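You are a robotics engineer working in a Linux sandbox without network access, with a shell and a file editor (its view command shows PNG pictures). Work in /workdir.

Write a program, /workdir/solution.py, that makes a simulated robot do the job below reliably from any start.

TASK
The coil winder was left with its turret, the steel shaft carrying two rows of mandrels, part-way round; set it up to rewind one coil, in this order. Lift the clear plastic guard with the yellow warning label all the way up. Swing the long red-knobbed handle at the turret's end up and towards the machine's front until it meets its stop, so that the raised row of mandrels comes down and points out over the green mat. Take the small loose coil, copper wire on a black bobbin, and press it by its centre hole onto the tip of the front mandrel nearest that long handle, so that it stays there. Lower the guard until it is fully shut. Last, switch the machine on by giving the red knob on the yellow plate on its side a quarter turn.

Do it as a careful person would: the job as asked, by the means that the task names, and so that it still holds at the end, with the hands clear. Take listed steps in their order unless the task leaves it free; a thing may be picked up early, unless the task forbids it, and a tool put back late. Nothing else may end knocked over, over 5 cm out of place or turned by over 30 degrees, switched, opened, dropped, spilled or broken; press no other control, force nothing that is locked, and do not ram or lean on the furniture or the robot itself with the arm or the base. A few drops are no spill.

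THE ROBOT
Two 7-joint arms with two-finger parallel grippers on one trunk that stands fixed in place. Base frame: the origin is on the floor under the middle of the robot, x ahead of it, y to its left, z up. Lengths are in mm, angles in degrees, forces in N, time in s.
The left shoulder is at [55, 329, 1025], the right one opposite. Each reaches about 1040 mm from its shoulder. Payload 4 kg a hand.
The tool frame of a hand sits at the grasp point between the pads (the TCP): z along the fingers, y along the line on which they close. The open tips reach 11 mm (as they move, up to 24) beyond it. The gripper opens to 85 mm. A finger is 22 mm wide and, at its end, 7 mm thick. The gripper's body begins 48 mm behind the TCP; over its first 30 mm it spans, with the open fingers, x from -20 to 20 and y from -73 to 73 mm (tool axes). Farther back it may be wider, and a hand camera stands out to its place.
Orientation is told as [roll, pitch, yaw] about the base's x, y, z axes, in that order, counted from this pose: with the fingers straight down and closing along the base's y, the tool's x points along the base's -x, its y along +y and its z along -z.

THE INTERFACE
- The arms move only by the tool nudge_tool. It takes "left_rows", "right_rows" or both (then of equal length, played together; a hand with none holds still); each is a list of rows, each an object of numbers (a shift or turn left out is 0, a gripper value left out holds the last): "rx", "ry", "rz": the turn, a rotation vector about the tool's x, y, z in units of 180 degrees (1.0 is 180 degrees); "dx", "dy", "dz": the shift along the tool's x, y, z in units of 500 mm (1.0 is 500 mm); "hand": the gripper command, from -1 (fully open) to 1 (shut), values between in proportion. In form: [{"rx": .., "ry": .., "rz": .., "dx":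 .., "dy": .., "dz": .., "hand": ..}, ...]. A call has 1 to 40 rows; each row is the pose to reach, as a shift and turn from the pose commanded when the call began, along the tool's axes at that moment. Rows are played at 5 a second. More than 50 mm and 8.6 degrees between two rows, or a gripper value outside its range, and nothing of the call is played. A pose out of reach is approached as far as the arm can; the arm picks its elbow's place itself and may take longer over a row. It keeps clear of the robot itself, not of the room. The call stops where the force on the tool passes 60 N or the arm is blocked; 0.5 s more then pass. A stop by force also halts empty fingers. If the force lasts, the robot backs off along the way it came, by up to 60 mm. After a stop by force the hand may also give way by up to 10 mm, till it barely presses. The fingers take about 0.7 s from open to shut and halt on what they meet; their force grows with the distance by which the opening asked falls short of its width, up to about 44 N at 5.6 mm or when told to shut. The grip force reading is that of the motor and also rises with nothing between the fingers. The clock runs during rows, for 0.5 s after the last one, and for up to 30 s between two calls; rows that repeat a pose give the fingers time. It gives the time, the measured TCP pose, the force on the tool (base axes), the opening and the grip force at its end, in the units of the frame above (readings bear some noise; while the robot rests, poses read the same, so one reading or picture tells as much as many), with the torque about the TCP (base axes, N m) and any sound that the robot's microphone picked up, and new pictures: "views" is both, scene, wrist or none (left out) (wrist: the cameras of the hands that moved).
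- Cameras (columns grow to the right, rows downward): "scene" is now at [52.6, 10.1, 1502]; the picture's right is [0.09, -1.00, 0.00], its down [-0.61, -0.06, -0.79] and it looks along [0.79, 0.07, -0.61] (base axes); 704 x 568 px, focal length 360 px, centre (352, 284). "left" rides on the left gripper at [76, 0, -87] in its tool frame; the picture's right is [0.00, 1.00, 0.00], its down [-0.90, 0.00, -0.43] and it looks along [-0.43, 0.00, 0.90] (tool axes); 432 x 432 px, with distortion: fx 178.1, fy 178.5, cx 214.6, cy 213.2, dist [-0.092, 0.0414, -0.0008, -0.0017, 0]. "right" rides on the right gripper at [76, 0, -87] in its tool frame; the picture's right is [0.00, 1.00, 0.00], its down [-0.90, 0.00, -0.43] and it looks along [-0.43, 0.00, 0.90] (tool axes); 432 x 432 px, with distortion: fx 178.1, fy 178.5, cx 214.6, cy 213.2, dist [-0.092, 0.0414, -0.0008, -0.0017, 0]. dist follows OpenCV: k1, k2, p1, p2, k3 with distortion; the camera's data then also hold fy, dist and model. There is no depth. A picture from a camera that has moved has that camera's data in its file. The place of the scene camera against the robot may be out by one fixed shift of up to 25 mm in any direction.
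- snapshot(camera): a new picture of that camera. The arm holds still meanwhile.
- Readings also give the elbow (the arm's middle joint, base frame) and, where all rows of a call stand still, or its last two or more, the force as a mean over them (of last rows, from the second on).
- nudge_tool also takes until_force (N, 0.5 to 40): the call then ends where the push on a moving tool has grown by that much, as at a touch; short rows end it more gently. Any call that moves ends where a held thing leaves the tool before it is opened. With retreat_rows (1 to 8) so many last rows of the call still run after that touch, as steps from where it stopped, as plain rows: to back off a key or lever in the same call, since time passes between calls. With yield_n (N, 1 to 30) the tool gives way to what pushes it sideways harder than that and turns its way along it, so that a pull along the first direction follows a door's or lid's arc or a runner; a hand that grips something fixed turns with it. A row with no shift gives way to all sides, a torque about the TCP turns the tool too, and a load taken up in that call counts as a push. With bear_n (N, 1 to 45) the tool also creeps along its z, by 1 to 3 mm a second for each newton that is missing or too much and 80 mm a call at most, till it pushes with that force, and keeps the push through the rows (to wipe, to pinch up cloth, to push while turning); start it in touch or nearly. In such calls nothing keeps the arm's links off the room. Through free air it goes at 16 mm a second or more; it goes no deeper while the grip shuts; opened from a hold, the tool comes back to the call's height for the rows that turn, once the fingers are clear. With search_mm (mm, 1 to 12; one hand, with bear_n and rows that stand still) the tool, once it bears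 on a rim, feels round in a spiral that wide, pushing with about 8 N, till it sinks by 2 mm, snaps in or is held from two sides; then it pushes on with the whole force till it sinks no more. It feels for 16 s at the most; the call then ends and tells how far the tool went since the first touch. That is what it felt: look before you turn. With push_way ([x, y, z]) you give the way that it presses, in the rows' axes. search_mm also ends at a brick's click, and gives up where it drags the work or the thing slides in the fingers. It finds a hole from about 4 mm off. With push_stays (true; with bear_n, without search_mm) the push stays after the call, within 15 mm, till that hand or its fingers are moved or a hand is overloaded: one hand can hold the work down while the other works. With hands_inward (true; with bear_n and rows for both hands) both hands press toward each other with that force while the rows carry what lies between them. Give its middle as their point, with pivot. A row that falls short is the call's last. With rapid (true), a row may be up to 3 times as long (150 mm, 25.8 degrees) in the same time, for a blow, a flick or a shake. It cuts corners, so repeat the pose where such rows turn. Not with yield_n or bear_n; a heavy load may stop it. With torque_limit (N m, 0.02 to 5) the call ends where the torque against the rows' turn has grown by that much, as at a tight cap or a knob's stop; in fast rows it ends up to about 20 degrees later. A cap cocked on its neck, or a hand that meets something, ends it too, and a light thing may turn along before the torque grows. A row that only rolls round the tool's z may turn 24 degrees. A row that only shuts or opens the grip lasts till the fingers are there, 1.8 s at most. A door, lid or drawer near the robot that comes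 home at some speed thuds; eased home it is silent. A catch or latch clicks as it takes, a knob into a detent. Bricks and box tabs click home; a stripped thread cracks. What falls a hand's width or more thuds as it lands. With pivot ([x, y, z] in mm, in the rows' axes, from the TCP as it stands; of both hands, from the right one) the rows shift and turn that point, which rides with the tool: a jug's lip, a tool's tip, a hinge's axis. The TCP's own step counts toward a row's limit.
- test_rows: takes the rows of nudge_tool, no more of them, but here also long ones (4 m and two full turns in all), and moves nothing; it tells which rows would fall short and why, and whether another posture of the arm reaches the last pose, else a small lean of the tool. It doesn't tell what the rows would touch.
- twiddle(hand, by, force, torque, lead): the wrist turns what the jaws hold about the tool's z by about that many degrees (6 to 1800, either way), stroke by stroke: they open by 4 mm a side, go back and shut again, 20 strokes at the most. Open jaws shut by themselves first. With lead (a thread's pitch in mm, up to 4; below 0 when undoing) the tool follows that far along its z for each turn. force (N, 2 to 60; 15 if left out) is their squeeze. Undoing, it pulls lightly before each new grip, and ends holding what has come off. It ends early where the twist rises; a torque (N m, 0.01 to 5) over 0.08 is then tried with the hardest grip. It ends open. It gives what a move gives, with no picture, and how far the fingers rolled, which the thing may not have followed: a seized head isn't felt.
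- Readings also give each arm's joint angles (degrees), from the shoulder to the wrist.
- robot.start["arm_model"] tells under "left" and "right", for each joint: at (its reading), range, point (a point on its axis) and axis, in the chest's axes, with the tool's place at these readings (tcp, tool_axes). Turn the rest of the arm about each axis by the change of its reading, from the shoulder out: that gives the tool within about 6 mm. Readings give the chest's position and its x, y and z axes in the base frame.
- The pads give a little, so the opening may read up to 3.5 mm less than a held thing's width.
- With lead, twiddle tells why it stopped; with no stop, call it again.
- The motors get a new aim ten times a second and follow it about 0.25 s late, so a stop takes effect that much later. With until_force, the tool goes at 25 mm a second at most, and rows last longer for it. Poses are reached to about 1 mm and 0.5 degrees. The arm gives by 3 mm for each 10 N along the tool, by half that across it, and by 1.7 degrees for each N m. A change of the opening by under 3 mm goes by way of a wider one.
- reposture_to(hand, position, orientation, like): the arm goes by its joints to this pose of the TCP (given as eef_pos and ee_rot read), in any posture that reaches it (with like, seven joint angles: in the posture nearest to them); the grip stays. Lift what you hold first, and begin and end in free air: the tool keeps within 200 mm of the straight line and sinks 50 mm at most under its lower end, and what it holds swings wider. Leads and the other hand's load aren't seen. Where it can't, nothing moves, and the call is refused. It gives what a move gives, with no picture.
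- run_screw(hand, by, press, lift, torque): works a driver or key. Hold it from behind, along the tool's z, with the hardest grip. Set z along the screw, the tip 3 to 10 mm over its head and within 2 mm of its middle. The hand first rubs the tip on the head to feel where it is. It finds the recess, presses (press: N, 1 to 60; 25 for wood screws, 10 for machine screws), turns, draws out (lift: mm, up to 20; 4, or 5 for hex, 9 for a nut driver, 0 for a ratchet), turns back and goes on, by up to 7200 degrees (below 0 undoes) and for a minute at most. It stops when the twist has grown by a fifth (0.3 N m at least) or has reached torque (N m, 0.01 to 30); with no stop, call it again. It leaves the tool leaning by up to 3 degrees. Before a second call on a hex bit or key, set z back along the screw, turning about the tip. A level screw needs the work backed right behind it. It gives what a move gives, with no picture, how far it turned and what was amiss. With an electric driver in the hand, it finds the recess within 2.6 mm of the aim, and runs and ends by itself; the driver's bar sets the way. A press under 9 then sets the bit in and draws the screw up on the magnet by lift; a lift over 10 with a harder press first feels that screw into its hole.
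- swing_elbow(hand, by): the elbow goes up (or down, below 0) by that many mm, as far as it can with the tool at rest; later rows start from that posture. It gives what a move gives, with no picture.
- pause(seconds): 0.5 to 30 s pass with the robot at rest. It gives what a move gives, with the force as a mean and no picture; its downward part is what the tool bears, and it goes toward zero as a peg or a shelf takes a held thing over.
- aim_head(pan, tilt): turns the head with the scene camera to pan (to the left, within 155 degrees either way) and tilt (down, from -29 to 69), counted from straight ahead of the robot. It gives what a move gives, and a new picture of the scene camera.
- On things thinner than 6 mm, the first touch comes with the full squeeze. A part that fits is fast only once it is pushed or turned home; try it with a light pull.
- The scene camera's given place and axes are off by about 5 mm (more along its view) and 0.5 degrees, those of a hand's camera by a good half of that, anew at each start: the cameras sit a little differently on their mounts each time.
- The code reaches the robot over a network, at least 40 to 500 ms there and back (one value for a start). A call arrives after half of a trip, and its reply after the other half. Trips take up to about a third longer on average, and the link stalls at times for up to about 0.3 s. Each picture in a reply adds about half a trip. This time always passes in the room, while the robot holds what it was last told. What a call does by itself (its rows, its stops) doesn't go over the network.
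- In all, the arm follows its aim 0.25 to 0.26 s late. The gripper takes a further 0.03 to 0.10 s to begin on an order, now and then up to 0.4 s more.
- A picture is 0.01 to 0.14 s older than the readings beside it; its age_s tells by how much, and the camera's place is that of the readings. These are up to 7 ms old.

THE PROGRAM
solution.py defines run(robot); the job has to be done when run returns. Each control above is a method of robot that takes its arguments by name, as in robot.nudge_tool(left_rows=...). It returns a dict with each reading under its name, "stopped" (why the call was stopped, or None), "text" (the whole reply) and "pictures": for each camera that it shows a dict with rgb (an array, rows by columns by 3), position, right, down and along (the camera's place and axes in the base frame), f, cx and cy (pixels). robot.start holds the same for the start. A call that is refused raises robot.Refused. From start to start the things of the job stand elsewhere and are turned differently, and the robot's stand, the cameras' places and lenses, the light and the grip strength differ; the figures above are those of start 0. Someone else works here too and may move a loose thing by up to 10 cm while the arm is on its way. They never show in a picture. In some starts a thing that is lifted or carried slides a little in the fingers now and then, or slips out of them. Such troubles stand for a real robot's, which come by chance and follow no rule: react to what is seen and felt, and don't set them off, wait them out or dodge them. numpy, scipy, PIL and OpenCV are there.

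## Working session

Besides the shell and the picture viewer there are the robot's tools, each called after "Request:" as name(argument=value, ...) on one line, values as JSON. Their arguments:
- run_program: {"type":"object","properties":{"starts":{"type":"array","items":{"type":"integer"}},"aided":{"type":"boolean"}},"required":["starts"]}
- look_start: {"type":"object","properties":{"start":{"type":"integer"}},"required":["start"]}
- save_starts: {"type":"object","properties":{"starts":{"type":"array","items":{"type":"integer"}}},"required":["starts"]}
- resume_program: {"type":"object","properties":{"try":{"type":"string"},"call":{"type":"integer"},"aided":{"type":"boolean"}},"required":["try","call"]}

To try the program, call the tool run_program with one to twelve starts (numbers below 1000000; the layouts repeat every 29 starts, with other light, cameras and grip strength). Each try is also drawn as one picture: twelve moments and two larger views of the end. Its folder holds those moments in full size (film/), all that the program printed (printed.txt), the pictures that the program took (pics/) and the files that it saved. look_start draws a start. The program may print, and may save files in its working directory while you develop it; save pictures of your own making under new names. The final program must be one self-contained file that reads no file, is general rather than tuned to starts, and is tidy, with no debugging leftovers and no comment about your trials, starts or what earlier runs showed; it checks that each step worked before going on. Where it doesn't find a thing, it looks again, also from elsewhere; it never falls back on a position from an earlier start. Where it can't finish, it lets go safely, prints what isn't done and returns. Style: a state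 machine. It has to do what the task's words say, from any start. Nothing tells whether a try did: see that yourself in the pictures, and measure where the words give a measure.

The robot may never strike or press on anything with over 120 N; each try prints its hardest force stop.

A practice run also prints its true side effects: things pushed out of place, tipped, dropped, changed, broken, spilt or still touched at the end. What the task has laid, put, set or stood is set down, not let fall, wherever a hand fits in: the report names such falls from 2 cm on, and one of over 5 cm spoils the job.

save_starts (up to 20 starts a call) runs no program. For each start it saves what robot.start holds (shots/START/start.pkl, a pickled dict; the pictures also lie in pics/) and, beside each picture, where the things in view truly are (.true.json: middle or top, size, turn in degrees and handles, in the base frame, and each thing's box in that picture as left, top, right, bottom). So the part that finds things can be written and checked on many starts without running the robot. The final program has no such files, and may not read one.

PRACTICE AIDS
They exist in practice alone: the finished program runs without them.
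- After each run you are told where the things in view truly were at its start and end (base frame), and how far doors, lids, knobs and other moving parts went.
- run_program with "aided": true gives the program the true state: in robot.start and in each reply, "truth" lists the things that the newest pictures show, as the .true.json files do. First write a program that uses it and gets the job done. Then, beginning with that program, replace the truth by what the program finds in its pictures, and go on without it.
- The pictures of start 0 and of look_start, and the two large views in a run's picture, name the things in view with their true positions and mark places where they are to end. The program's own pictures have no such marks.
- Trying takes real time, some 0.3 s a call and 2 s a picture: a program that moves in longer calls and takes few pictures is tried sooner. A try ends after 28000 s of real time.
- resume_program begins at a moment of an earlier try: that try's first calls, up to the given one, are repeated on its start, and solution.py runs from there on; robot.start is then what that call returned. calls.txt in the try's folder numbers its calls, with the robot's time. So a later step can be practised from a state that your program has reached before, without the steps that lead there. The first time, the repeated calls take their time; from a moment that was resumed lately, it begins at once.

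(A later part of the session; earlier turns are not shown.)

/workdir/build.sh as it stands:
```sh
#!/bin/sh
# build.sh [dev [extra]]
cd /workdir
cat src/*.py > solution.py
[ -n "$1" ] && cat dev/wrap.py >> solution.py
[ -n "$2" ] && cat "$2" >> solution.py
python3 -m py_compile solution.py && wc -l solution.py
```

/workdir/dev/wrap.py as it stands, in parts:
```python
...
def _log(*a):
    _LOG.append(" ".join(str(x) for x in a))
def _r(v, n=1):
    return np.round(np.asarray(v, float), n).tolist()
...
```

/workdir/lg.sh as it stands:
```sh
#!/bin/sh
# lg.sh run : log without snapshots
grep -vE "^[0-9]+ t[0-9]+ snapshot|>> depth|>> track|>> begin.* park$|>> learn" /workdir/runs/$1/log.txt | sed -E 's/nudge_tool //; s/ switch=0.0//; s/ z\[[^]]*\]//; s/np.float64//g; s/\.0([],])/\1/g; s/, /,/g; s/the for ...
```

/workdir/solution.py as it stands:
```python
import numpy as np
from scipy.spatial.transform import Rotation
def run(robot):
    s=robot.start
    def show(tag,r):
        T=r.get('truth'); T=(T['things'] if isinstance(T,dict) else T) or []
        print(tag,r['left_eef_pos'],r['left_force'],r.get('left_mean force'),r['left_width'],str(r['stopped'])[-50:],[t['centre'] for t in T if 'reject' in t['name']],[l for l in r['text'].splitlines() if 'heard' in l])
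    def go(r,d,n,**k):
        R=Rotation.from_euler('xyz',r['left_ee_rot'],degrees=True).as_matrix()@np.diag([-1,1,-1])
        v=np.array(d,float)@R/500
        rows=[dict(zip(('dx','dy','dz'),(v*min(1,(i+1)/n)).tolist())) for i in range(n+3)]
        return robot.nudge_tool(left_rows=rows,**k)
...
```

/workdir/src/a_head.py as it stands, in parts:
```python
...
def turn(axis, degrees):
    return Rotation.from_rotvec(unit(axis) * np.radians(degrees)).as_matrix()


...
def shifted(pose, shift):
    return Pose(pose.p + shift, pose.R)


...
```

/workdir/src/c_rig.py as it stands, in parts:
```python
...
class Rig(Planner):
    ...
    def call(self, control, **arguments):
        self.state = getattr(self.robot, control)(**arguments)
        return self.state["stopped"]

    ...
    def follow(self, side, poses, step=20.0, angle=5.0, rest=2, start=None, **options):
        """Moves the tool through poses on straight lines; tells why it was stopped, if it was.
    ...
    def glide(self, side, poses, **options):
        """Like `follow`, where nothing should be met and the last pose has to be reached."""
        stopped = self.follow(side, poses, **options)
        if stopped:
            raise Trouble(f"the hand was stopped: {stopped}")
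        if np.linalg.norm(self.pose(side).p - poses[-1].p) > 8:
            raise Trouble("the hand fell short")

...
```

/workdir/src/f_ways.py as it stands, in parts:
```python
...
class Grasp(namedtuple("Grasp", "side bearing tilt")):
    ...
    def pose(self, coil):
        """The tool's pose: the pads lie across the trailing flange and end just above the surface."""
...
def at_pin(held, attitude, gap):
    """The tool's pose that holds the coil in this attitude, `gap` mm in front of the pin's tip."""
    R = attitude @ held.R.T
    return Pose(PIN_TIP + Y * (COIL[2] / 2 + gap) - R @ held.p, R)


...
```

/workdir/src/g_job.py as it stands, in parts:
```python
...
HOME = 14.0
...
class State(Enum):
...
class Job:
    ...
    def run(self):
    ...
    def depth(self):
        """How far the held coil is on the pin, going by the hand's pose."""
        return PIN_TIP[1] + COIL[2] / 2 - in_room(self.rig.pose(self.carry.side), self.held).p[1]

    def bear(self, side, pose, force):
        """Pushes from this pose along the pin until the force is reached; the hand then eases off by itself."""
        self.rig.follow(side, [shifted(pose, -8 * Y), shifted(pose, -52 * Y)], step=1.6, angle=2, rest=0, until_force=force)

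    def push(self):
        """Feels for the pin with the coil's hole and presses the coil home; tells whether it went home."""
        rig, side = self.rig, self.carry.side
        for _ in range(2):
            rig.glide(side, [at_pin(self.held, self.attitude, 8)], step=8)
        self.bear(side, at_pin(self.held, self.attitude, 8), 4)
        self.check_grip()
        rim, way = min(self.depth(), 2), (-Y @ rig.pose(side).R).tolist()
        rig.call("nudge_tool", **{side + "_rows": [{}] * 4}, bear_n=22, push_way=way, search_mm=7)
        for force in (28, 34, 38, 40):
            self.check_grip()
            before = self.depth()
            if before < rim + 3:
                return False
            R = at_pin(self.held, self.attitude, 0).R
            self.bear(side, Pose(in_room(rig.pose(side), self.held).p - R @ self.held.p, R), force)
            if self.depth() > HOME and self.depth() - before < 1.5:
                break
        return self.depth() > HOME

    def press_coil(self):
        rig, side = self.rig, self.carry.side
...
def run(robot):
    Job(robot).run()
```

Request:
resume_program(try="026_start22", call=92, aided=true)

```text
start 22: the program ran to its end; ended at 245 s after 12 calls; force stops 0; side effects: reject coil is still touched; picture: runs/027_start22/film.png
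truly, at the start (base frame, mm): clear winder guard middle [920.0, -141.0, 1077.0], turned to -0.0 degrees (shut 0.0, open 100.0); turret handle middle [908.0, 32.0, 972.0], turned to 80.0 degrees (shut 0.0, open 180.0); loosely wound reject coil middle [606.0, 346.0, 719.0], turned 169.0 degrees; sixth side A mandrel top [674.0, 85.0, 1083.0], turned -180.0 degrees; main switch middle [562.0, -275.0, 945.0], turned to 0.0 degrees (shut 0.0, open 90.0); sixth winding flyer middle [674.0, -144.0, 1007.0], turned to 0.0 degrees (shut 0.0, open 360.0)
truly, at the end (base frame, mm): clear winder guard middle [920.0, -236.0, 1247.0], turned to 100.0 degrees (shut 0.0, open 100.0); turret handle middle [908.0, 33.0, 973.0], turned to 0.4 degrees (shut 0.0, open 180.0); loosely wound reject coil middle [674.0, 155.0, 938.0], turned 179.0 degrees; sixth side A mandrel top [674.0, 152.0, 942.0], turned -180.0 degrees; main switch middle [562.0, -275.0, 945.0], turned to 0.0 degrees (shut 0.0, open 90.0); empty bobbin middle [670.0, 103.0, 812.0], turned -86.0 degrees; empty bobbin middle [768.0, 101.0, 812.0], turned -105.0 degrees; empty bobbin middle [813.0, 103.0, 829.0], turned -45.0 degrees; empty bobbin middle [796.0, 98.0, 812.0], turned 12.0 degrees; empty bobbin middle [823.0, 112.0, 812.0], turned -176.0 degrees; empty bobbin middle [839.0, 74.0, 831.0], turned -169.0 degrees; empty bobbin middle [852.0, 99.0, 809.0], turned -137.0 degrees; empty bobbin middle [871.0, 80.0, 809.0], turned 139.0 degrees; empty bobbin middle [794.0, -12.0, 809.0], turned 121.0 degrees; empty bobbin middle [773.0, -31.0, 812.0], turned -129.0 degrees; empty bobbin middle [727.0, -60.0, 831.0], turned 13.0 degrees
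truly, parts that move: clear winder guard turns from 0 (shut) to 100 (open) degrees: -0 at the start, -0 to 100 on the way, 100 at the end; turret handle turns from 0 (shut) to 180 (open) degrees: 80 at the start, -0 to 80 on the way, 0.4 at the end; main switch turns from 0 (shut) to 90 (open) degrees: 0 at the start, 0 to 0 on the way, 0 at the end; sixth winding flyer turns from 0 (shut) to 360 (open) degrees: 0 at the start, 0 to 0 on the way, 0 at the end; fifth winding flyer turns from 0 (shut) to 360 (open) degrees: 0 at the start, 0 to 0 on the way, 0 at the end; fourth winding flyer turns from 0 (shut) to 360 (open) degrees: 0 at the start, 0 to 0 on the way, 0 at the end; third winding flyer turns from 0 (shut) to 360 (open) degrees: 0 at the start, 0 to 0 on the way, 0 at the end; second winding flyer turns from 0 (shut) to 360 (open) degrees: 0 at the start, 0 to 0 on the way, 0 at the end
pull0 [668.2, 167.3, 937.0] [-2.4, 2.7, 0.8] [-1.92, 2.4, 0.6] 23.5 None [[674.0, 151.0, 937.0]] []
pull1 [668.2, 167.4, 937.0] [-2.5, -1.1, 0.5] [-2.59, -0.58, 0.39] 23.5 None [[674.0, 151.0, 937.0]] []
pull2 [668.2, 167.5, 937.0] [-3.0, -1.9, 1.0] [-1.77, -2.08, -0.01] 23.5 None [[674.0, 151.0, 937.0]] []
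pull3 [668.2, 167.7, 937.1] [0.9, -3.3, -0.1] [0.65, -3.81, -0.02] 23.5 None [[674.0, 151.0, 937.0]] []
pull4 [668.5, 168.0, 937.1] [-1.8, -5.0, 0.3] [-1.67, -4.16, 0.23] 23.5 None [[674.0, 152.0, 937.0]] []
pull5 [668.5, 168.3, 937.1] [-1.6, -4.2, -0.3] [-1.49, -4.29, 0.49] 23.5 None [[674.0, 152.0, 937.0]] []
pull6 [668.3, 168.5, 937.3] [-1.9, -5.2, -0.8] [-0.84, -5.71, -0.39] 23.5 None [[674.0, 152.0, 937.0]] []
pull7 [668.3, 168.9, 937.2] [-2.0, -5.9, 0.9] [-1.31, -5.62, 0.42] 23.5 None [[674.0, 153.0, 937.0]] []
pull8 [668.3, 169.7, 937.1] [-0.1, -8.9, 0.6] [-0.33, -7.92, 0.41] 23.5 None [[674.0, 153.0, 937.0]] []
pull9 [668.5, 170.8, 937.4] [0.7, -9.3, -0.5] [0.84, -9.89, -0.29] 23.5 None [[674.0, 154.0, 937.0]] []
pull10 [668.5, 171.2, 937.5] [1.2, -11.3, -0.8] [1.25, -10.67, 0.02] 23.5 None [[674.0, 155.0, 937.0]] []
pull11 [668.7, 171.8, 937.6] [1.9, -13.0, 0.3] [1.74, -13.29, -0.29] 23.5 None [[674.0, 155.0, 938.0]] []
```

```bash
cd /workdir && python3 - <<'E'
s=open('solution.py').read()
s=s[:s.index("    r=s\n")]+'''    r=go(s,[0,10,0],10,until_force=5); show('pull',r)
    r=go(r,[0,-25,0],16,until_force=28); show('push',r)
    r=go(r,[0,10,0],10,until_force=5); show('pull',r)
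    r=go(r,[0,-25,0],16,until_force=28); show('push',r)
    r=go(r,[0,10,0],10,until_force=8); show('pull',r)
    r=go(r,[0,-25,0],16,until_force=28); show('push',r)
'''
open('solution.py','w').write(s)
E
cat solution.py | tail -8
```

```text
        rows=[dict(zip(('dx','dy','dz'),(v*min(1,(i+1)/n)).tolist())) for i in range(n+3)]
        return robot.nudge_tool(left_rows=rows,**k)
    r=go(s,[0,10,0],10,until_force=5); show('pull',r)
    r=go(r,[0,-25,0],16,until_force=28); show('push',r)
    r=go(r,[0,10,0],10,until_force=5); show('pull',r)
    r=go(r,[0,-25,0],16,until_force=28); show('push',r)
    r=go(r,[0,10,0],10,until_force=8); show('pull',r)
    r=go(r,[0,-25,0],16,until_force=28); show('push',r)
```

Request:
resume_program(try="026_start22", call=92, aided=true)

```text
start 22: the program ran to its end; ended at 246 s after 6 calls; force stops 0; side effects: turret is still touched; reject coil is still touched; picture: runs/028_start22/film.png
truly, at the start (base frame, mm): clear winder guard middle [920.0, -141.0, 1077.0], turned to -0.0 degrees (shut 0.0, open 100.0); turret handle middle [908.0, 32.0, 972.0], turned to 80.0 degrees (shut 0.0, open 180.0); loosely wound reject coil middle [606.0, 346.0, 719.0], turned 169.0 degrees; sixth side A mandrel top [674.0, 85.0, 1083.0], turned -180.0 degrees; main switch middle [562.0, -275.0, 945.0], turned to 0.0 degrees (shut 0.0, open 90.0); sixth winding flyer middle [674.0, -144.0, 1007.0], turned to 0.0 degrees (shut 0.0, open 360.0)
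truly, at the end (base frame, mm): clear winder guard middle [920.0, -236.0, 1247.0], turned to 100.0 degrees (shut 0.0, open 100.0); turret handle middle [908.0, 33.0, 973.0], turned to -0.0 degrees (shut 0.0, open 180.0); loosely wound reject coil middle [674.0, 151.0, 937.0], turned 179.0 degrees; sixth side A mandrel top [674.0, 152.0, 941.0], turned -180.0 degrees; main switch middle [562.0, -275.0, 945.0], turned to 0.0 degrees (shut 0.0, open 90.0); empty bobbin middle [670.0, 103.0, 812.0], turned -86.0 degrees; empty bobbin middle [695.0, 100.0, 809.0], turned 0.0 degrees; empty bobbin middle [722.0, 106.0, 812.0], turned 179.0 degrees; empty bobbin middle [653.0, 75.0, 812.0], turned 91.0 degrees; empty bobbin middle [729.0, 69.0, 829.0], turned 170.0 degrees; empty bobbin middle [678.0, 71.0, 812.0], turned 177.0 degrees; empty bobbin middle [703.0, 71.0, 812.0], turned -88.0 degrees; empty bobbin middle [746.0, 100.0, 812.0], turned -101.0 degrees; empty bobbin middle [725.0, 80.0, 812.0], turned -71.0 degrees; empty bobbin middle [768.0, 101.0, 812.0], turned -105.0 degrees; empty bobbin middle [690.0, 44.0, 812.0], turned -19.0 degrees
truly, parts that move: clear winder guard turns from 0 (shut) to 100 (open) degrees: -0 at the start, -0 to 100 on the way, 100 at the end; turret handle turns from 0 (shut) to 180 (open) degrees: 80 at the start, -0 to 80 on the way, -0 at the end; main switch turns from 0 (shut) to 90 (open) degrees: 0 at the start, 0 to 0 on the way, 0 at the end; sixth winding flyer turns from 0 (shut) to 360 (open) degrees: 0 at the start, 0 to 0 on the way, 0 at the end
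pull [668.2, 167.5, 937.1] [-1.0, -0.2, 0.1] None 23.5 es on the row's line, as far along as the tool got [[674.0, 151.0, 937.0]] []
push [668.1, 167.2, 936.9] [-2.6, 0.8, 1.0] None 23.5 es on the row's line, as far along as the tool got [[674.0, 151.0, 937.0]] []
pull [668.3, 167.5, 936.9] [-3.2, 1.1, 1.0] None 23.5 es on the row's line, as far along as the tool got [[674.0, 151.0, 937.0]] []
push [668.2, 167.3, 936.9] [-6.4, 2.6, 0.4] None 23.5 es on the row's line, as far along as the tool got [[674.0, 151.0, 937.0]] []
pull [668.4, 168.0, 937.2] [-0.2, 0.1, -0.9] None 23.5 es on the row's line, as far along as the tool got [[674.0, 152.0, 937.0]] []
push [668.5, 167.4, 936.8] [-1.2, 1.8, 0.2] None 23.5 es on the row's line, as far along as the tool got [[674.0, 151.0, 937.0]] []
```

Request:
resume_program(try="026_start25", call=143, aided=true)

```text
start 25: the program ran to its end; ended at 400 s after 6 calls; force stops 0; side effects: reject coil is still touched; picture: runs/029_start25/film.png
truly, at the start (base frame, mm): clear winder guard middle [920.0, -41.0, 1077.0], turned to -0.0 degrees (shut 0.0, open 100.0); turret handle middle [908.0, 132.0, 972.0], turned to 80.0 degrees (shut 0.0, open 180.0); loosely wound reject coil middle [615.0, 383.0, 719.0], turned -163.0 degrees; sixth side A mandrel top [674.0, 185.0, 1083.0], turned -180.0 degrees; main switch middle [562.0, -175.0, 945.0], turned to 0.0 degrees (shut 0.0, open 90.0); sixth winding flyer middle [674.0, -44.0, 1007.0], turned to 0.0 degrees (shut 0.0, open 360.0)
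truly, at the end (base frame, mm): clear winder guard middle [920.0, -136.0, 1247.0], turned to 100.0 degrees (shut 0.0, open 100.0); turret handle middle [908.0, 133.0, 973.0], turned to -0.0 degrees (shut 0.0, open 180.0); loosely wound reject coil middle [658.0, 251.0, 935.0], turned 154.0 degrees; sixth side A mandrel top [674.0, 252.0, 941.0], turned -180.0 degrees; main switch middle [562.0, -175.0, 945.0], turned to 0.0 degrees (shut 0.0, open 90.0); empty bobbin middle [670.0, 203.0, 812.0], turned -86.0 degrees; empty bobbin middle [695.0, 200.0, 809.0], turned 0.0 degrees; empty bobbin middle [722.0, 206.0, 812.0], turned 179.0 degrees; empty bobbin middle [678.0, 171.0, 812.0], turned 177.0 degrees; empty bobbin middle [703.0, 171.0, 812.0], turned -88.0 degrees; empty bobbin middle [729.0, 169.0, 829.0], turned 170.0 degrees; empty bobbin middle [725.0, 180.0, 812.0], turned -71.0 degrees; empty bobbin middle [746.0, 200.0, 812.0], turned -101.0 degrees; empty bobbin middle [768.0, 201.0, 812.0], turned -105.0 degrees; empty bobbin middle [721.0, 144.0, 812.0], turned -67.0 degrees; empty bobbin middle [760.0, 170.0, 809.0], turned 44.0 degrees
truly, parts that move: clear winder guard turns from 0 (shut) to 100 (open) degrees: -0 at the start, -0 to 100 on the way, 100 at the end; turret handle turns from 0 (shut) to 180 (open) degrees: 80 at the start, 0 to 80.4 on the way, -0 at the end; main switch turns from 0 (shut) to 90 (open) degrees: 0 at the start, 0 to 0 on the way, 0 at the end; sixth winding flyer turns from 0 (shut) to 360 (open) degrees: 0 at the start, 0 to 0 on the way, 0 at the end; fifth winding flyer turns from 0 (shut) to 360 (open) degrees: 0 at the start, 0 to 0 on the way, 0 at the end; fourth winding flyer turns from 0 (shut) to 360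 (open) degrees: 0 at the start, 0 to 0 on the way, 0 at the end; third winding flyer turns from 0 (shut) to 360 (open) degrees: 0 at the start, 0 to 0 on the way, 0 at the end; second winding flyer turns from 0 (shut) to 360 (open) degrees: 0 at the start, 0 to 0 on the way, 0 at the end
pull [644.0, 277.0, 935.3] [0.4, -0.7, -0.3] [-0.19, 0.04, -0.13] 26.1 None [[657.0, 260.0, 936.0]] []
push [643.9, 267.0, 935.9] [-9.2, 20.3, 3.1] [-9.49, 20.25, 2.55] 26.1 None [[658.0, 251.0, 936.0]] []
pull [644.2, 267.3, 935.8] [-3.7, 8.7, -0.8] [-3.92, 8.43, -0.2] 26.1 None [[658.0, 251.0, 936.0]] []
push [644.6, 266.1, 935.3] [-1.9, 2.2, 0.9] None 26.1 es on the row's line, as far along as the tool got [[658.0, 251.0, 936.0]] []
pull [644.3, 274.4, 935.6] [-2.3, -1.7, -0.9] [-2.78, -0.93, -0.26] 26.1 None [[658.0, 259.0, 936.0]] []
push [644.1, 265.5, 935.1] [-9.3, 21.7, 2.4] [-10.06, 21.14, 3.22] 26.1 None [[658.0, 251.0, 935.0]] []
```

```bash
cd /workdir && python3 - <<'E'
s=open('src/g_job.py').read()
s=s.replace('''        return self.depth() > HOME

    def press_coil''','''        return self.depth() > HOME and self.stands_a_pull()

    def stands_a_pull(self):
        """Whether the held coil is fast on the pin, and not merely beside it."""
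        side = self.carry.side
        return bool(self.rig.follow(side, [shifted(self.rig.pose(side), 10 * Y)], step=1, until_force=5))

    def press_coil''')
open('src/g_job.py','w').write(s)
E
cat > dev/x_move.py <<'E'
def _main(job, robot):
    rig = job.rig
    rnd = np.random.default_rng(int(abs(robot.start["head pan, tilt"][0] * 1000 + robot.start["head pan, tilt"][1] * 77)))
    find, n = job.find_coil, [0]
    def find2():
        out = find()
        if out is State.TAKE_COIL and n[0] < 3:
            d = turn(Z, rnd.uniform(60, 200)) @ X * (rnd.uniform(8, 16), rnd.uniform(16, 35), rnd.uniform(35, 90))[n[0]]
            n[0] += 1; job.coil = shifted(job.coil, d); print("OFFSET", _r(d)); _log("OFFSET", _r(d))
        return out
    job.find_coil = find2
    def push2():
        side = job.carry.side
        for _ in range(2):
            rig.glide(side, [at_pin(job.held, job.attitude, 8)], step=8)
        job.bear(side, at_pin(job.held, job.attitude, 8), 4)
        way = (-Y @ rig.pose(side).R).tolist()
        rig.call("nudge_tool", **{side + "_rows": [{}] * 4}, bear_n=9, push_way=way, search_mm=7)
        print("half pressed", job.depth())
        return True
    job.push = push2
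    job.shut_guard = lambda: State.DONE
    job.run()
E
./build.sh dev dev/x_move.py
```

```text
1671 solution.py
```

Request:
run_program(starts=[28,10,5], aided=true)

```text
start 28: the program ran to its end; ended at 771 s after 246 calls; force stops 0; side effects: none; picture: runs/030_start28/film.png
truly, at the start (base frame, mm): clear winder guard middle [970.0, -91.0, 1077.0], turned to -0.0 degrees (shut 0.0, open 100.0); turret handle middle [958.0, 82.0, 972.0], turned to 80.0 degrees (shut 0.0, open 180.0); loosely wound reject coil middle [662.0, 413.0, 719.0], turned -32.0 degrees; sixth side A mandrel top [724.0, 135.0, 1083.0], turned -180.0 degrees; main switch middle [612.0, -225.0, 945.0], turned to 0.0 degrees (shut 0.0, open 90.0); sixth winding flyer middle [724.0, -94.0, 1007.0], turned to 0.0 degrees (shut 0.0, open 360.0)
truly, at the end (base frame, mm): clear winder guard middle [970.0, -186.0, 1247.0], turned to 100.0 degrees (shut 0.0, open 100.0); turret handle middle [958.0, 83.0, 973.0], turned to 0.0 degrees (shut 0.0, open 180.0); loosely wound reject coil middle [724.0, 209.0, 938.0], turned -1.0 degrees; sixth side A mandrel top [724.0, 202.0, 941.0], turned -180.0 degrees; main switch middle [612.0, -225.0, 945.0], turned to 0.0 degrees (shut 0.0, open 90.0); open tin of degreasing paste middle [-350.0, -670.0, 876.0], turned -180.0 degrees
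truly, parts that move: clear winder guard turns from 0 (shut) to 100 (open) degrees: -0 at the start, -0 to 100 on the way, 100 at the end; turret handle turns from 0 (shut) to 180 (open) degrees: 80 at the start, -0 to 80 on the way, 0 at the end; main switch turns from 0 (shut) to 90 (open) degrees: 0 at the start, 0 to 0 on the way, 0 at the end; sixth winding flyer turns from 0 (shut) to 360 (open) degrees: 0 at the start, 0 to 0 on the way, 0 at the end; fifth winding flyer turns from 0 (shut) to 360 (open) degrees: 0 at the start, 0 to 0 on the way, 0 at the end; fourth winding flyer turns from 0 (shut) to 360 (open) degrees: 0 at the start, 0 to 0 on the way, 0 at the end; third winding flyer turns from 0 (shut) to 360 (open) degrees: 0 at the start, 0 to 0 on the way, 0 at the end; second winding flyer turns from 0 (shut) to 360 (open) degrees: 0 at the start, 0 to 0 on the way, 0 at the end
OFFSET [-9.2, -2.8, 0.0]
Trouble with taking the coil: the coil is no longer where it was
OFFSET [11.2, 19.6, 0.0]
Trouble with taking the coil: the coil is no longer where it was
OFFSET [-61.0, 7.3, 0.0]
Trouble with taking the coil: the coil is no longer where it was
half pressed 6.397145009883332
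Trouble with making sure that the coil is home: the coil is not fast on the mandrel
Trouble with making sure that the coil is home: the coil is not fast on the mandrel
Trouble with making sure that the coil is home: the coil is not fast on the mandrel
Trouble with making sure that the coil is home: the coil is not fast on the mandrel
Not done: making sure that the coil is home; shutting the guard; switching the machine on; checking the result.
frame [951.22, 84.03, 0.09, 79.66] calls 246 cpu 98

start 10: the program ran to its end; ended at 660 s after 233 calls; force stops 0; side effects: none; picture: runs/030_start10/film.png
truly, at the start (base frame, mm): clear winder guard middle [621.0, -680.0, 1077.0], turned to -0.0 degrees (shut 0.0, open 100.0); turret handle middle [735.0, -548.0, 972.0], turned to 80.0 degrees (shut 0.0, open 180.0); loosely wound reject coil middle [699.0, -177.0, 719.0], turned 56.0 degrees; sixth side A mandrel top [607.0, -346.0, 1083.0], turned 135.0 degrees; main switch middle [273.0, -521.0, 945.0], turned to 0.0 degrees (shut 0.0, open 90.0); sixth winding flyer middle [446.0, -507.0, 1007.0], turned to 0.0 degrees (shut 0.0, open 360.0); fifth winding flyer middle [516.0, -578.0, 1007.0], turned to 0.0 degrees (shut 0.0, open 360.0); fourth winding flyer middle [587.0, -649.0, 1007.0], turned to 0.0 degrees (shut 0.0, open 360.0); coil winder cord middle [-33.0, -828.0, 779.0]; low wire spool middle [66.0, -887.0, 764.0], turned 10.0 degrees; coil winder plug middle [-161.0, -910.0, 950.0], turned 135.0 degrees
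truly, at the end (base frame, mm): clear winder guard middle [554.0, -747.0, 1247.0], turned to 100.0 degrees (shut 0.0, open 100.0); turret handle middle [736.0, -548.0, 973.0], turned to 0.0 degrees (shut 0.0, open 180.0); loosely wound reject coil middle [659.0, -294.0, 937.0], turned 48.0 degrees; sixth side A mandrel top [655.0, -298.0, 941.0], turned 135.0 degrees; main switch middle [273.0, -521.0, 945.0], turned to 0.0 degrees (shut 0.0, open 90.0); empty bobbin middle [618.0, -330.0, 812.0], turned -131.0 degrees; empty bobbin middle [633.0, -350.0, 809.0], turned -45.0 degrees; empty bobbin middle [657.0, -365.0, 812.0], turned 134.0 degrees; empty bobbin middle [640.0, -386.0, 812.0], turned -116.0 degrees; empty bobbin middle [669.0, -387.0, 812.0], turned -146.0 degrees; empty bobbin middle [685.0, -401.0, 812.0], turned -150.0 degrees; empty bobbin middle [601.0, -444.0, 809.0], turned -105.0 degrees; empty bobbin middle [675.0, -434.0, 812.0], turned -133.0 degrees; empty bobbin middle [703.0, -423.0, 812.0], turned -33.0 degrees; empty bobbin middle [718.0, -431.0, 829.0], turned -90.0 degrees; coil winder plug middle [-161.0, -910.0, 950.0], turned 135.0 degrees
truly, parts that move: clear winder guard turns from 0 (shut) to 100 (open) degrees: -0 at the start, -0 to 100 on the way, 100 at the end; turret handle turns from 0 (shut) to 180 (open) degrees: 80 at the start, -0 to 80.1 on the way, 0 at the end; main switch turns from 0 (shut) to 90 (open) degrees: 0 at the start, 0 to 0 on the way, 0 at the end; sixth winding flyer turns from 0 (shut) to 360 (open) degrees: 0 at the start, 0 to 0 on the way, 0 at the end; fifth winding flyer turns from 0 (shut) to 360 (open) degrees: 0 at the start, 0 to 0 on the way, 0 at the end; fourth winding flyer turns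 from 0 (shut) to 360 (open) degrees: 0 at the start, 0 to 0 on the way, 0 at the end; third winding flyer turns from 0 (shut) to 360 (open) degrees: 0 at the start, 0 to 0 on the way, 0 at the end; second winding flyer turns from 0 (shut) to 360 (open) degrees: 0 at the start, 0 to 0 on the way, 0 at the end
OFFSET [-14.6, -2.4, 0.0]
Trouble with taking the coil: the coil is no longer where it was
OFFSET [-24.4, 14.9, 0.0]
Trouble with taking the coil: the coil is no longer where it was
OFFSET [-50.2, 36.5, 0.0]
Trouble with taking the coil: the coil is no longer where it was
Trouble with taking the coil: the fingers missed the coil
Trouble with taking the coil: the fingers missed the coil
half pressed 7.4093914949951625
Done: the turret is at its stop, the coil on its mandrel, the guard shut and the machine on.
frame [731.81, -540.27, -44.8, 79.8] calls 233 cpu 79

start 5: the program ran to its end; ended at 851 s after 278 calls; force stops 0; side effects: none; picture: runs/030_start5/film.png
truly, at the start (base frame, mm): clear winder guard middle [920.0, -41.0, 1077.0], turned to -0.0 degrees (shut 0.0, open 100.0); turret handle middle [908.0, 132.0, 972.0], turned to 80.0 degrees (shut 0.0, open 180.0); loosely wound reject coil middle [587.0, 258.0, 719.0], turned -153.0 degrees; sixth side A mandrel top [674.0, 185.0, 1083.0], turned -180.0 degrees; main switch middle [562.0, -175.0, 945.0], turned to 0.0 degrees (shut 0.0, open 90.0); sixth winding flyer middle [674.0, -44.0, 1007.0], turned to 0.0 degrees (shut 0.0, open 360.0)
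truly, at the end (base frame, mm): clear winder guard middle [920.0, -136.0, 1247.0], turned to 100.0 degrees (shut 0.0, open 100.0); turret handle middle [908.0, 133.0, 973.0], turned to 0.0 degrees (shut 0.0, open 180.0); loosely wound reject coil middle [674.0, 258.0, 937.0], turned 180.0 degrees; sixth side A mandrel top [674.0, 252.0, 941.0], turned -180.0 degrees; main switch middle [562.0, -175.0, 945.0], turned to 0.0 degrees (shut 0.0, open 90.0); open tin of degreasing paste middle [-400.0, -620.0, 876.0], turned -180.0 degrees
truly, parts that move: clear winder guard turns from 0 (shut) to 100 (open) degrees: -0 at the start, -0 to 100 on the way, 100 at the end; turret handle turns from 0 (shut) to 180 (open) degrees: 80 at the start, -0 to 80.1 on the way, 0 at the end; main switch turns from 0 (shut) to 90 (open) degrees: 0 at the start, 0 to 0 on the way, 0 at the end; sixth winding flyer turns from 0 (shut) to 360 (open) degrees: 0 at the start, 0 to 0 on the way, 0 at the end; fifth winding flyer turns from 0 (shut) to 360 (open) degrees: 0 at the start, 0 to 0 on the way, 0 at the end; fourth winding flyer turns from 0 (shut) to 360 (open) degrees: 0 at the start, 0 to 0 on the way, 0 at the end; third winding flyer turns from 0 (shut) to 360 (open) degrees: 0 at the start, 0 to 0 on the way, 0 at the end; second winding flyer turns from 0 (shut) to 360 (open) degrees: 0 at the start, 0 to 0 on the way, 0 at the end
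OFFSET [0.8, 11.3, 0.0]
Trouble with taking the coil: the coil is no longer where it was
OFFSET [-17.0, 21.0, 0.0]
Trouble with taking the coil: the coil is no longer where it was
OFFSET [-33.9, 71.5, 0.0]
Trouble with taking the coil: the coil is no longer where it was
half pressed 6.4067809218133505
Trouble with making sure that the coil is home: the coil is not fast on the mandrel
Trouble with making sure that the coil is home: the coil is not fast on the mandrel
Trouble with making sure that the coil is home: the coil is not fast on the mandrel
Trouble with making sure that the coil is home: the coil is not fast on the mandrel
Not done: making sure that the coil is home; shutting the guard; switching the machine on; checking the result.
frame [900.62, 135.3, 0.15, 80.13] calls 278 cpu 99
```

```bash
cd /workdir && ./lg.sh 030_start28 200 | awk '/press_coil/{f=1} f' | head -40; echo; ./lg.sh 030_start10 200 | awk '/OFFSET/{f++} f>=3' | head -110
```

```text
  >> press_coil (0.1s) ======== -> CHECK_COIL
126 t352 travel left ok calls 3 routes 1 cpu 1 wanted 32 gap 328 ease 57 p[-859,666,1178] q[-144,47,-130,96,66,98,123]
  >> gauge (0.0s) coil 7.8 ['s'] each [7.8]
130 t364 travel left ok calls 3 routes 1 cpu 1 wanted 32 gap 48 ease 38 p[-349,134,953] q[-131,-69,-139,140,156,96,131]
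  >> begin (0.6s) Move #0 left  merit 42.5 
  >> gauge (0.0s) coil 8.1 ['l'] each [8.1]
132 t366 left rows2 p[-348.6,133.9,953.2] F[0.1,0.4,0.7] T[-0.02,-0.02,-0.03] w0.1  guard=100.0 handle=0.1 coil=[-227.3,130.7,937],-1,90
136 t383 travel left ok calls 4 routes 1 cpu 1 wanted 32 gap 26 ease 90 p[-235,217,943] q[-54,80,-72,77,-8,42,96]
  >> begin (1.2s) Move #0 left  merit 25.6 
137 t386 left rows8 p[-235.8,172.6,942.6] F[0.6,-0.3,1] T[0.02,-0.01,0.02] w0.1  guard=100.0 handle=0.1 coil=[-227.3,130.7,937],-1,90
138 t392 left rows39 p[-233.6,160.4,945.4] F[-1.1,2.3,0.6] T[-0.04,0,-0.01] w0.1 {'until_force': 32} STOP force guard=100.0 handle=-0.0 coil=[-226.3,128.7,938],-7,80
139 t394 left rows9 p[-235.2,214.9,941.5] F[-0.3,0.2,0.7] T[-0.01,-0.03,0.01] w0.1  guard=100.0 handle=0.0 coil=[-226.3,128.7,938],-5,81
144 t414 travel left ok calls 5 routes 1 cpu 1 wanted 32 gap 323 ease 66 p[-860,663,1177] q[19,19,132,98,-29,68,-149]
  >> gauge (0.0s) coil 11.7 ['s'] each [11.7]
146 t416 left rows2 p[-859.5,663,1177.2] F[-0.1,0.4,-0.3] T[-0.01,-0.01,-0.01] w44.3  guard=100.0 handle=0.0 coil=[-226.3,128.7,938],-5,81
146 t416 travel left FAILED calls 0 routes 1 cpu 14 wanted 32 gap 275 ease -1127 p[-860,663,1177] q[19,19,132,98,-29,68,-149]
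149 t439 travel left ok calls 3 routes 1 cpu 1 wanted 32 gap 82 ease 34 p[-340,160,963] q[4,51,16,140,-150,100,-145]
  >> begin (14.5s) Move #1 left  merit 48.2 
  >> gauge (0.0s) coil 9.1 ['l'] each [9.1]
  !! check_coil: the coil is not fast on the mandrel
153 t450 travel left ok calls 3 routes 1 cpu 1 wanted 32 gap 328 ease 99 p[-859,664,1177] q[0,29,130,99,-44,78,-135]
  >> gauge (0.0s) coil 11.6 ['s'] each [11.6]
  >> find_coil (0.6s) ======== -> CHECK_COIL
  >> gauge (0.0s) coil 11.7 ['s'] each [11.7]
161 t487 travel left ok calls 6 routes 1 cpu 13 wanted 32 gap 48 ease 42 p[-347,135,955] q[-109,-102,-99,139,-16,-72,-98]
  >> begin (12.9s) Move #0 left  merit 42.4 
  >> gauge (0.0s) coil 9.7 ['l'] each [9.7]
163 t490 left rows2 p[-347.3,136.1,955.3] F[-0.1,0.4,0.2] T[-0.02,-0.01,-0.01] w0.0  guard=100.0 handle=0.0 coil=[-226.2,128.5,938],-5,81
170 t518 travel left ok calls 7 routes 1 cpu 3 wanted 32 gap 26 ease 90 p[-235,219,944] q[-54,81,-72,77,-8,43,96]
  >> begin (2.8s) Move #0 left  merit 25.6 
171 t520 left rows8 p[-234.8,173.2,942.3] F[-0.5,-0.2,0.1] T[0.03,0.01,0] w0.0  guard=100.0 handle=0.0 coil=[-226.2,128.5,938],-5,81
172 t526 left rows39 p[-235.5,160,942.7] F[-1.1,3,1.9] T[-0.06,-0.04,-0.07] w0.0 {'until_force': 32} STOP force guard=100.0 handle=-0.0 coil=[-226.2,127.5,938],-4,82
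173 t529 left rows10 p[-234.5,213.6,941.9] F[-0.5,0.3,0.4] T[-0.01,-0.01,-0.01] w0.0  guard=100.0 handle=0.0 coil=[-227.2,127.5,938],-2,83
177 t543 travel left ok calls 4 routes 1 cpu 1 wanted 32 gap 323 ease 55 p[-858,663,1177] q[-143,48,-131,97,-114,-99,-58]
  >> gauge (0.0s) coil 11.4 ['s'] each [11.4]
179 t545 left rows2 p[-857.2,663.2,1176.7] F[0.1,0.4,0] T[0,0.01,0.02] w44.5  guard=100.0 handle=0.0 coil=[-227.2,127.5,938],-2,83
182 t556 travel left ok calls 3 routes 1 cpu 0 wanted 32 gap 48 ease 38 p[-346,135,957] q[-130,-69,-137,139,-24,-93,-50]
  >> begin (0.5s) Move #0 left  merit 42.1 
  >> gauge (0.0s) coil 12.1 ['l'] each [12.1]
  !! check_coil: the coil is not fast on the mandrel

OFFSET [-50.2,36.5,0]
93 t262 travel left ok calls 2 routes 1 cpu 0 wanted 32 gap 19 ease 60 p[-386,259,798] q[18,57,-31,96,-49,-25,63]
  >> begin (0.6s) Delivery #0  Delivery(grasp=Grasp(side='left',bearing=0,tilt=45),roll=array([0.,0.,1.])) merit 19.2 
  >> fit (0.0s) [-339.9,274.7,719.5] x[0.06,1,0] misfit 0.74
  !! track: the coil is no longer where it was
  !! take_coil: the coil is no longer where it was
97 t274 travel left ok calls 3 routes 1 cpu 0 wanted 32 gap 355 ease 33 p[-1364,466,1175] q[-162,32,-119,96,49,76,137]
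  >> gauge (0.0s) coil None ['s'] each [None]
  >> coil_spots (0.1s) [[-290,230,710],[-168,214,800]]
102 t288 travel left ok calls 4 routes 1 cpu 1 wanted 32 gap 42 ease 50 p[-398,231,767] q[-12,109,-75,107,9,-54,92]
  >> begin (0.5s) Move #0 left  merit 42.0 
  >> coil_spots (0.1s) [[-294,234,710]]
  >> fit (0.7s) [-281.3,233.7,719.5] x[-0.19,0.98,0] misfit 0.16
  >> fit (0.7s) [-281.3,233.7,719.5] x[-0.19,0.98,0] misfit 0.16
  >> find_coil (2.8s) ======== -> TAKE_COIL
107 t304 travel left ok calls 4 routes 1 cpu 1 wanted 32 gap 355 ease 54 p[-1363,465,1174] q[-153,39,-123,96,57,86,130]
110 t322 travel left ok calls 3 routes 1 cpu 1 wanted 32 gap 16 ease 87 p[-347,250,779] q[-4,80,-55,89,-3,-15,71]
  >> begin (9.1s) Shift #172  Shift(grasp=Grasp(side='left',bearing=(-25.88127717125747),tilt=60),place=(-300,330)) merit 15.6 
  >> fit (0.0s) [-280.5,234.3,719.5] x[-0.2,0.98,0] misfit 0.14
112 t325 left rows9 p[-287.3,235.8,743.6] F[-0.4,0.1,0.3] T[0.01,0.01,0.01] w43.9  guard=100.0 handle=0.0 coil=[-278.9,234.5,719],56,0
  >> fit (0.0s) [-281,234,719.5] x[-0.19,0.98,0] misfit 0.07
114 t326 left rows2 p[-287.5,236.1,744.8] F[0.4,-0.1,-0.3] T[-0.01,0.01,0] w43.9  guard=100.0 handle=0.0 coil=[-278.9,234.5,719],56,0
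115 t328 left rows6 p[-287.3,234.9,731.8] F[-0.8,-1.2,-0.5] T[0.01,0.02,0.01] w43.9  guard=100.0 handle=0.0 coil=[-278.9,234.5,719],56,0
116 t329 left rows2 p[-287.3,235.1,732] F[-0.3,0.3,-0.4] T[-0.01,0.02,-0.01] w28.6  guard=100.0 handle=0.0 coil=[-279.6,232.4,720],56,0
117 t331 left rows2 p[-287.3,235.1,732.1] F[0.4,-0.1,1.1] T[-0.01,0.01,-0.04] w44.1  guard=100.0 handle=0.0 coil=[-279.6,232.4,719],56,0
118 t333 left rows10 p[-345.1,251.4,780.2] F[-0.2,-0.1,0.4] T[-0.03,0,0.04] w44.1  guard=100.0 handle=0.0 coil=[-279.6,232.4,719],56,0
  !! take_coil: the fingers missed the coil
122 t347 travel left ok calls 4 routes 1 cpu 1 wanted 32 gap 355 ease 34 p[-1363,466,1176] q[-162,32,-120,96,49,76,137]
  >> gauge (0.0s) coil None ['s'] each [None]
  >> coil_spots (0.1s) [[-290,228,710],[-166,212,800]]
126 t359 travel left ok calls 3 routes 1 cpu 1 wanted 32 gap 42 ease 96 p[-396,229,765] q[-5,94,-58,107,13,-58,65]
  >> begin (0.6s) Move #0 left  merit 42.0 
  >> coil_spots (0.1s) [[-294,232,710]]
  >> fit (0.8s) [-280.8,232.7,719.5] x[-0.19,0.98,0] misfit 0.15
  >> fit (0.8s) [-280.8,232.7,719.5] x[-0.19,0.98,0] misfit 0.15
  >> find_coil (3.0s) ======== -> TAKE_COIL
131 t376 travel left ok calls 4 routes 1 cpu 1 wanted 32 gap 355 ease 70 p[-1363,465,1175] q[-147,45,-128,96,63,94,125]
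134 t394 travel left ok calls 3 routes 1 cpu 1 wanted 32 gap 16 ease 87 p[-343,251,780] q[1,73,-42,89,28,-18,30]
  >> begin (9.1s) Shift #172  Shift(grasp=Grasp(side='left',bearing=(-25.894664205601224),tilt=60),place=(-300,330)) merit 15.6 
  >> fit (0.0s) [-281,232.9,719.5] x[-0.19,0.98,0] misfit 0.16
136 t396 left rows9 p[-289,234.3,745.2] F[0.1,-0.5,0.9] T[-0.01,0.01,0.03] w44.1  guard=100.0 handle=0.0 coil=[-279.6,232.4,719],56,0
  >> fit (0.0s) [-281.2,232.6,719.5] x[-0.19,0.98,0] misfit 0.09
138 t398 left rows2 p[-287.1,234.1,743.8] F[0.1,-0.2,0.6] T[0.02,-0.04,-0.01] w44.1  guard=100.0 handle=0.0 coil=[-279.6,232.4,719],56,0
139 t399 left rows5 p[-287.8,234.6,732.2] F[0.9,-0.8,0] T[0.02,-0.01,-0.01] w44.1  guard=100.0 handle=0.0 coil=[-279.6,232.4,719],56,0
140 t401 left rows2 p[-287.8,234.8,732.7] F[-0.3,0.1,1.1] T[0.02,-0.04,0.01] w28.6  guard=100.0 handle=0.0 coil=[-279.6,232.4,720],56,1
141 t402 left rows2 p[-287.8,234.8,732.6] F[0,1.3,0.7] T[-0.03,0.01,0.03] w44.0  guard=100.0 handle=0.0 coil=[-279.6,232.4,719],56,0
142 t404 left rows9 p[-346.3,250.5,780.2] F[0.2,0.1,-0.6] T[-0.01,0.01,-0.01] w44.0  guard=100.0 handle=0.0 coil=[-279.6,232.4,719],56,0
  !! take_coil: the fingers missed the coil
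146 t418 travel left ok calls 4 routes 1 cpu 1 wanted 32 gap 355 ease 60 p[-1363,465,1174] q[-4,-22,56,99,32,66,152]
  >> gauge (0.0s) coil None ['s'] each [None]
  >> coil_spots (0.1s) [[-290,228,710],[-166,212,800]]
151 t432 travel left ok calls 4 routes 1 cpu 1 wanted 32 gap 42 ease 55 p[-399,228,766] q[-11,108,-73,107,10,-54,89]
  >> begin (0.6s) Move #0 left  merit 42.0 
  >> coil_spots (0.1s) [[-294,232,710]]
  >> fit (0.8s) [-280.8,232,719.5] x[-0.19,0.98,0] misfit 0.14
  >> fit (0.8s) [-280.9,232.1,719.5] x[-0.19,0.98,0] misfit 0.14
  >> find_coil (3.2s) ======== -> TAKE_COIL
156 t449 travel left ok calls 4 routes 1 cpu 1 wanted 32 gap 355 ease 49 p[-1363,465,1175] q[-155,37,-122,96,55,84,132]
159 t468 travel left ok calls 3 routes 1 cpu 1 wanted 32 gap 16 ease 65 p[-346,250,780] q[-138,-68,-147,90,-132,60,134]
  >> begin (10.1s) Shift #172  Shift(grasp=Grasp(side='left',bearing=(-26.19164194949635),tilt=60),place=(-300,330)) merit 15.6 
  >> fit (0.0s) [-280.9,232.3,719.5] x[-0.21,0.98,0] misfit 0.17
161 t471 left rows9 p[-287.3,233.7,745.2] F[0,0.1,0.1] T[-0.03,0.01,0] w44.0  guard=100.0 handle=0.0 coil=[-279.6,232.4,719],56,0
  >> fit (0.1s) [-281.2,232.2,719.5] x[-0.19,0.98,0] misfit 0.08
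163 t472 left rows2 p[-287.3,234.5,744.2] F[-0.2,0.2,0.4] T[0.03,0.01,-0.03] w44.0  guard=100.0 handle=0.0 coil=[-279.6,232.4,719],56,0
164 t474 left rows5 p[-287.8,234.2,732.6] F[0.1,0.4,-0.9] T[0.01,-0.02,-0.01] w44.0  guard=100.0 handle=0.0 coil=[-279.6,232.4,719],56,0
165 t475 left rows2 p[-287.6,234.1,733.3] F[0.3,1.1,-0.1] T[0.01,0.01,-0.03] w28.4  guard=100.0 handle=0.0 coil=[-279.6,232.4,720],56,1
166 t476 left rows2 p[-287.8,234.2,743.1] F[0,1.8,0.3] T[-0.01,0,0.02] w28.4  guard=100.0 handle=0.0 coil=[-279.6,232.4,729],56,0
167 t478 left rows6 p[-346.2,249,779.9] F[-0.4,0.8,0.1] T[0.03,-0.01,0.01] w28.4  guard=100.0 handle=0.0 coil=[-339,246.8,766],56,1
168 t480 left rows7 p[-366.8,330.4,779.2] F[0.1,-0.4,0] T[-0.01,0,-0.01] w28.4  guard=100.0 handle=0.0 coil=[-358.4,330.3,765],71,1
169 t481 left rows2 p[-366.9,330.5,779.3] F[0.4,0.1,0] T[-0,-0.01,0.02] w28.4  guard=100.0 handle=0.0 coil=[-358.4,330.3,766],71,0
170 t483 left rows6 p[-307.5,329.9,744.8] F[0.1,0.1,0] T[-0.01,0,0.01] w28.4  guard=100.0 handle=0.0 coil=[-299,330.1,731],71,0
171 t485 left rows10 p[-305.5,330,733.1] F[0.8,-0,3.4] T[0.01,-0,0] w28.4 {'until_force': 4} guard=100.0 handle=0.0 coil=[-297.6,330.1,720],71,0
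172 t487 left rows2 p[-306.7,329.9,730.3] F[0.5,0.2,0.3] T[0.03,-0.01,0.03] w43.5  guard=100.0 handle=0.0 coil=[-297.6,330.1,719],71,0
173 t490 left rows10 p[-367.1,330.1,779.3] F[0.3,-0.1,-0.2] T[0.02,0.01,0.02] w44.2  guard=100.0 handle=0.0 coil=[-297.6,330.1,719],71,0
  >> take_coil (10.4s) ======== -> FIND_COIL
176 t502 travel left ok calls 3 routes 1 cpu 1 wanted 32 gap 355 ease 63 p[-1364,467,1174] q[-150,42,-125,96,60,89,127]
  >> gauge (0.0s) coil None ['s'] each [None]
  >> coil_spots (0.1s) [[-306,326,710],[-166,212,800]]
180 t514 travel left ok calls 3 routes 1 cpu 1 wanted 32 gap 42 ease 89 p[-414,325,766] q[-20,96,-61,104,18,-42,70]
  >> begin (0.5s) Move #0 left  merit 42.0 
  >> coil_spots (0.1s) [[-310,328,710],[-260,102,800],[168,120,800]]
  >> fit (0.7s) [-298.5,329.3,719.5] x[-0.44,0.9,0] misfit 0.13
  >> fit (0.7s) [-298.6,329.3,719.5] x[-0.44,0.9,0] misfit 0.14
  >> find_coil (3.0s) ======== -> TAKE_COIL
186 t536 travel left ok calls 5 routes 1 cpu 2 wanted 32 gap 19 ease 50 p[-349,306,797] q[48,57,19,85,-38,-3,14]
  >> begin (1.8s) Delivery #0  Delivery(grasp=Grasp(side='left',bearing=0,tilt=45),roll=array([0.,0.,1.])) merit 19.2 
  >> fit (0.0s) [-298.5,329.1,719.5] x[-0.43,0.9,0] misfit 0.05
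188 t539 left rows9 p[-305.6,326.6,746.7] F[-0.1,-0.2,-0.8] T[0.03,-0,-0.01] w44.2  guard=100.0 handle=0.0 coil=[-297.6,330.1,719],71,0
  >> fit (0.0s) [-298.5,329,719.5] x[-0.41,0.91,0] misfit 0.08
190 t540 left rows2 p[-304.5,325.9,748.1] F[-0.2,0.1,0.7] T[0.03,-0.03,0] w44.2  guard=100.0 handle=0.0 coil=[-297.6,330.1,719],71,0
191 t542 left rows6 p[-304.7,325.7,734.7] F[-0.2,0.5,0] T[-0.01,-0.01,-0.02] w44.2  guard=100.0 handle=0.0 coil=[-297.6,330.1,719],71,0
192 t543 left rows2 p[-304.6,325.7,734.9] F[-0.1,0.2,0.5] T[0.02,0.01,-0.01] w25.9  guard=100.0 handle=0.0 coil=[-296.9,329.4,720],70,0
193 t544 left rows2 p[-304.5,327.2,746.6] F[-0,-0.3,0] T[0.01,0.01,-0.01] w25.9  guard=100.0 handle=0.0 coil=[-296.9,330.8,731],70,0
194 t546 left rows6 p[-349.4,306.2,797.1] F[0.1,0.4,-0.1] T[-0.04,0.04,0] w25.9  guard=100.0 handle=0.0 coil=[-342.3,309.8,782],70,0
  >> fit (0.1s) [-343.6,308.4,781.6] x[-0.41,0.91,-0.01] misfit 0.12
  >> see_grip (0.1s) [-6.5,0.3,15.4] x[0.01,-1,0.01]
196 t548 left rows5 p[-349.6,305,850.4] F[-0,-0.6,0.5] T[0.02,-0.04,-0.02] w25.5  guard=100.0 handle=0.0 coil=[-342.3,308.3,835],70,0
197 t553 left rows20 p[-263.6,232.1,935.9] F[-0.3,-0.3,-0.1] T[0,0.03,0.02] w25.5  guard=100.0 handle=0.0 coil=[-255.7,216.8,936],129,90
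198 t554 left rows5 p[-232.4,182.5,937.4] F[0,0.7,-0.2] T[0.03,0.01,-0.02] w25.5  guard=100.0 handle=0.0 coil=[-224.8,167.1,937],79,90
  >> take_coil (2.0s) ======== -> PRESS_COIL
  >> fit (0.0s) [-225.7,167.1,937.9] x[-0.01,-0,-1] misfit 0.60
  >> see_grip (0.1s) [-6.2,0.5,15.6] x[-0.01,-1,-0.01]
200 t556 left rows5 p[-232.1,159.6,936] F[-0.4,0,0.5] T[-0.01,0,-0.01] w25.5  guard=100.0 handle=0.0 coil=[-223.4,144.5,936],-25,90
201 t558 left rows3 p[-232.8,160,937.2] F[0.3,0.3,-0.6] T[0.01,-0.01,-0.01] w25.5  guard=100.0 handle=0.0 coil=[-224.9,144.5,937],54,89
202 t561 left rows34 p[-233,146.7,936.7] F[-0.6,0.4,0.3] T[-0.03,0.03,-0.01] w25.5 {'until_force': 4} STOP force guard=100.0 handle=-0.0 coil=[-224.9,131.8,937],-19,90
203 t567 left rows4 p[-233.4,144.3,937.2] F[-0,-0.1,-1] T[-0.02,-0.04,0.03] w25.5 {'bear_n': 9,'search_mm': 7} STOP it sank and bears again,or is held from guard=100.0 handle=0.0 coil=[-224.9,128.9,93
204 t568 left rows2 p[-233.5,144.4,937.2] F[0,0.7,-0.1] T[0.01,0.01,-0.01] w44.0  guard=100.0 handle=0.0 coil=[-224.9,128.9,937],48,89
205 t571 left rows11 p[-234,189.4,937.5] F[0.6,1.6,-0.3] T[0.01,-0.01,0.01] w44.0  guard=100.0 handle=0.0 coil=[-224.9,128.9,937],48,89
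206 t573 left rows5 p[-270.6,223.5,938.9] F[-0,-0.4,-0.3] T[0.01,0.01,-0.02] w44.0  guard=100.0 handle=0.0 coil=[-224.9,128.9,937],48,89
  >> press_coil (0.1s) ======== -> CHECK_COIL
```

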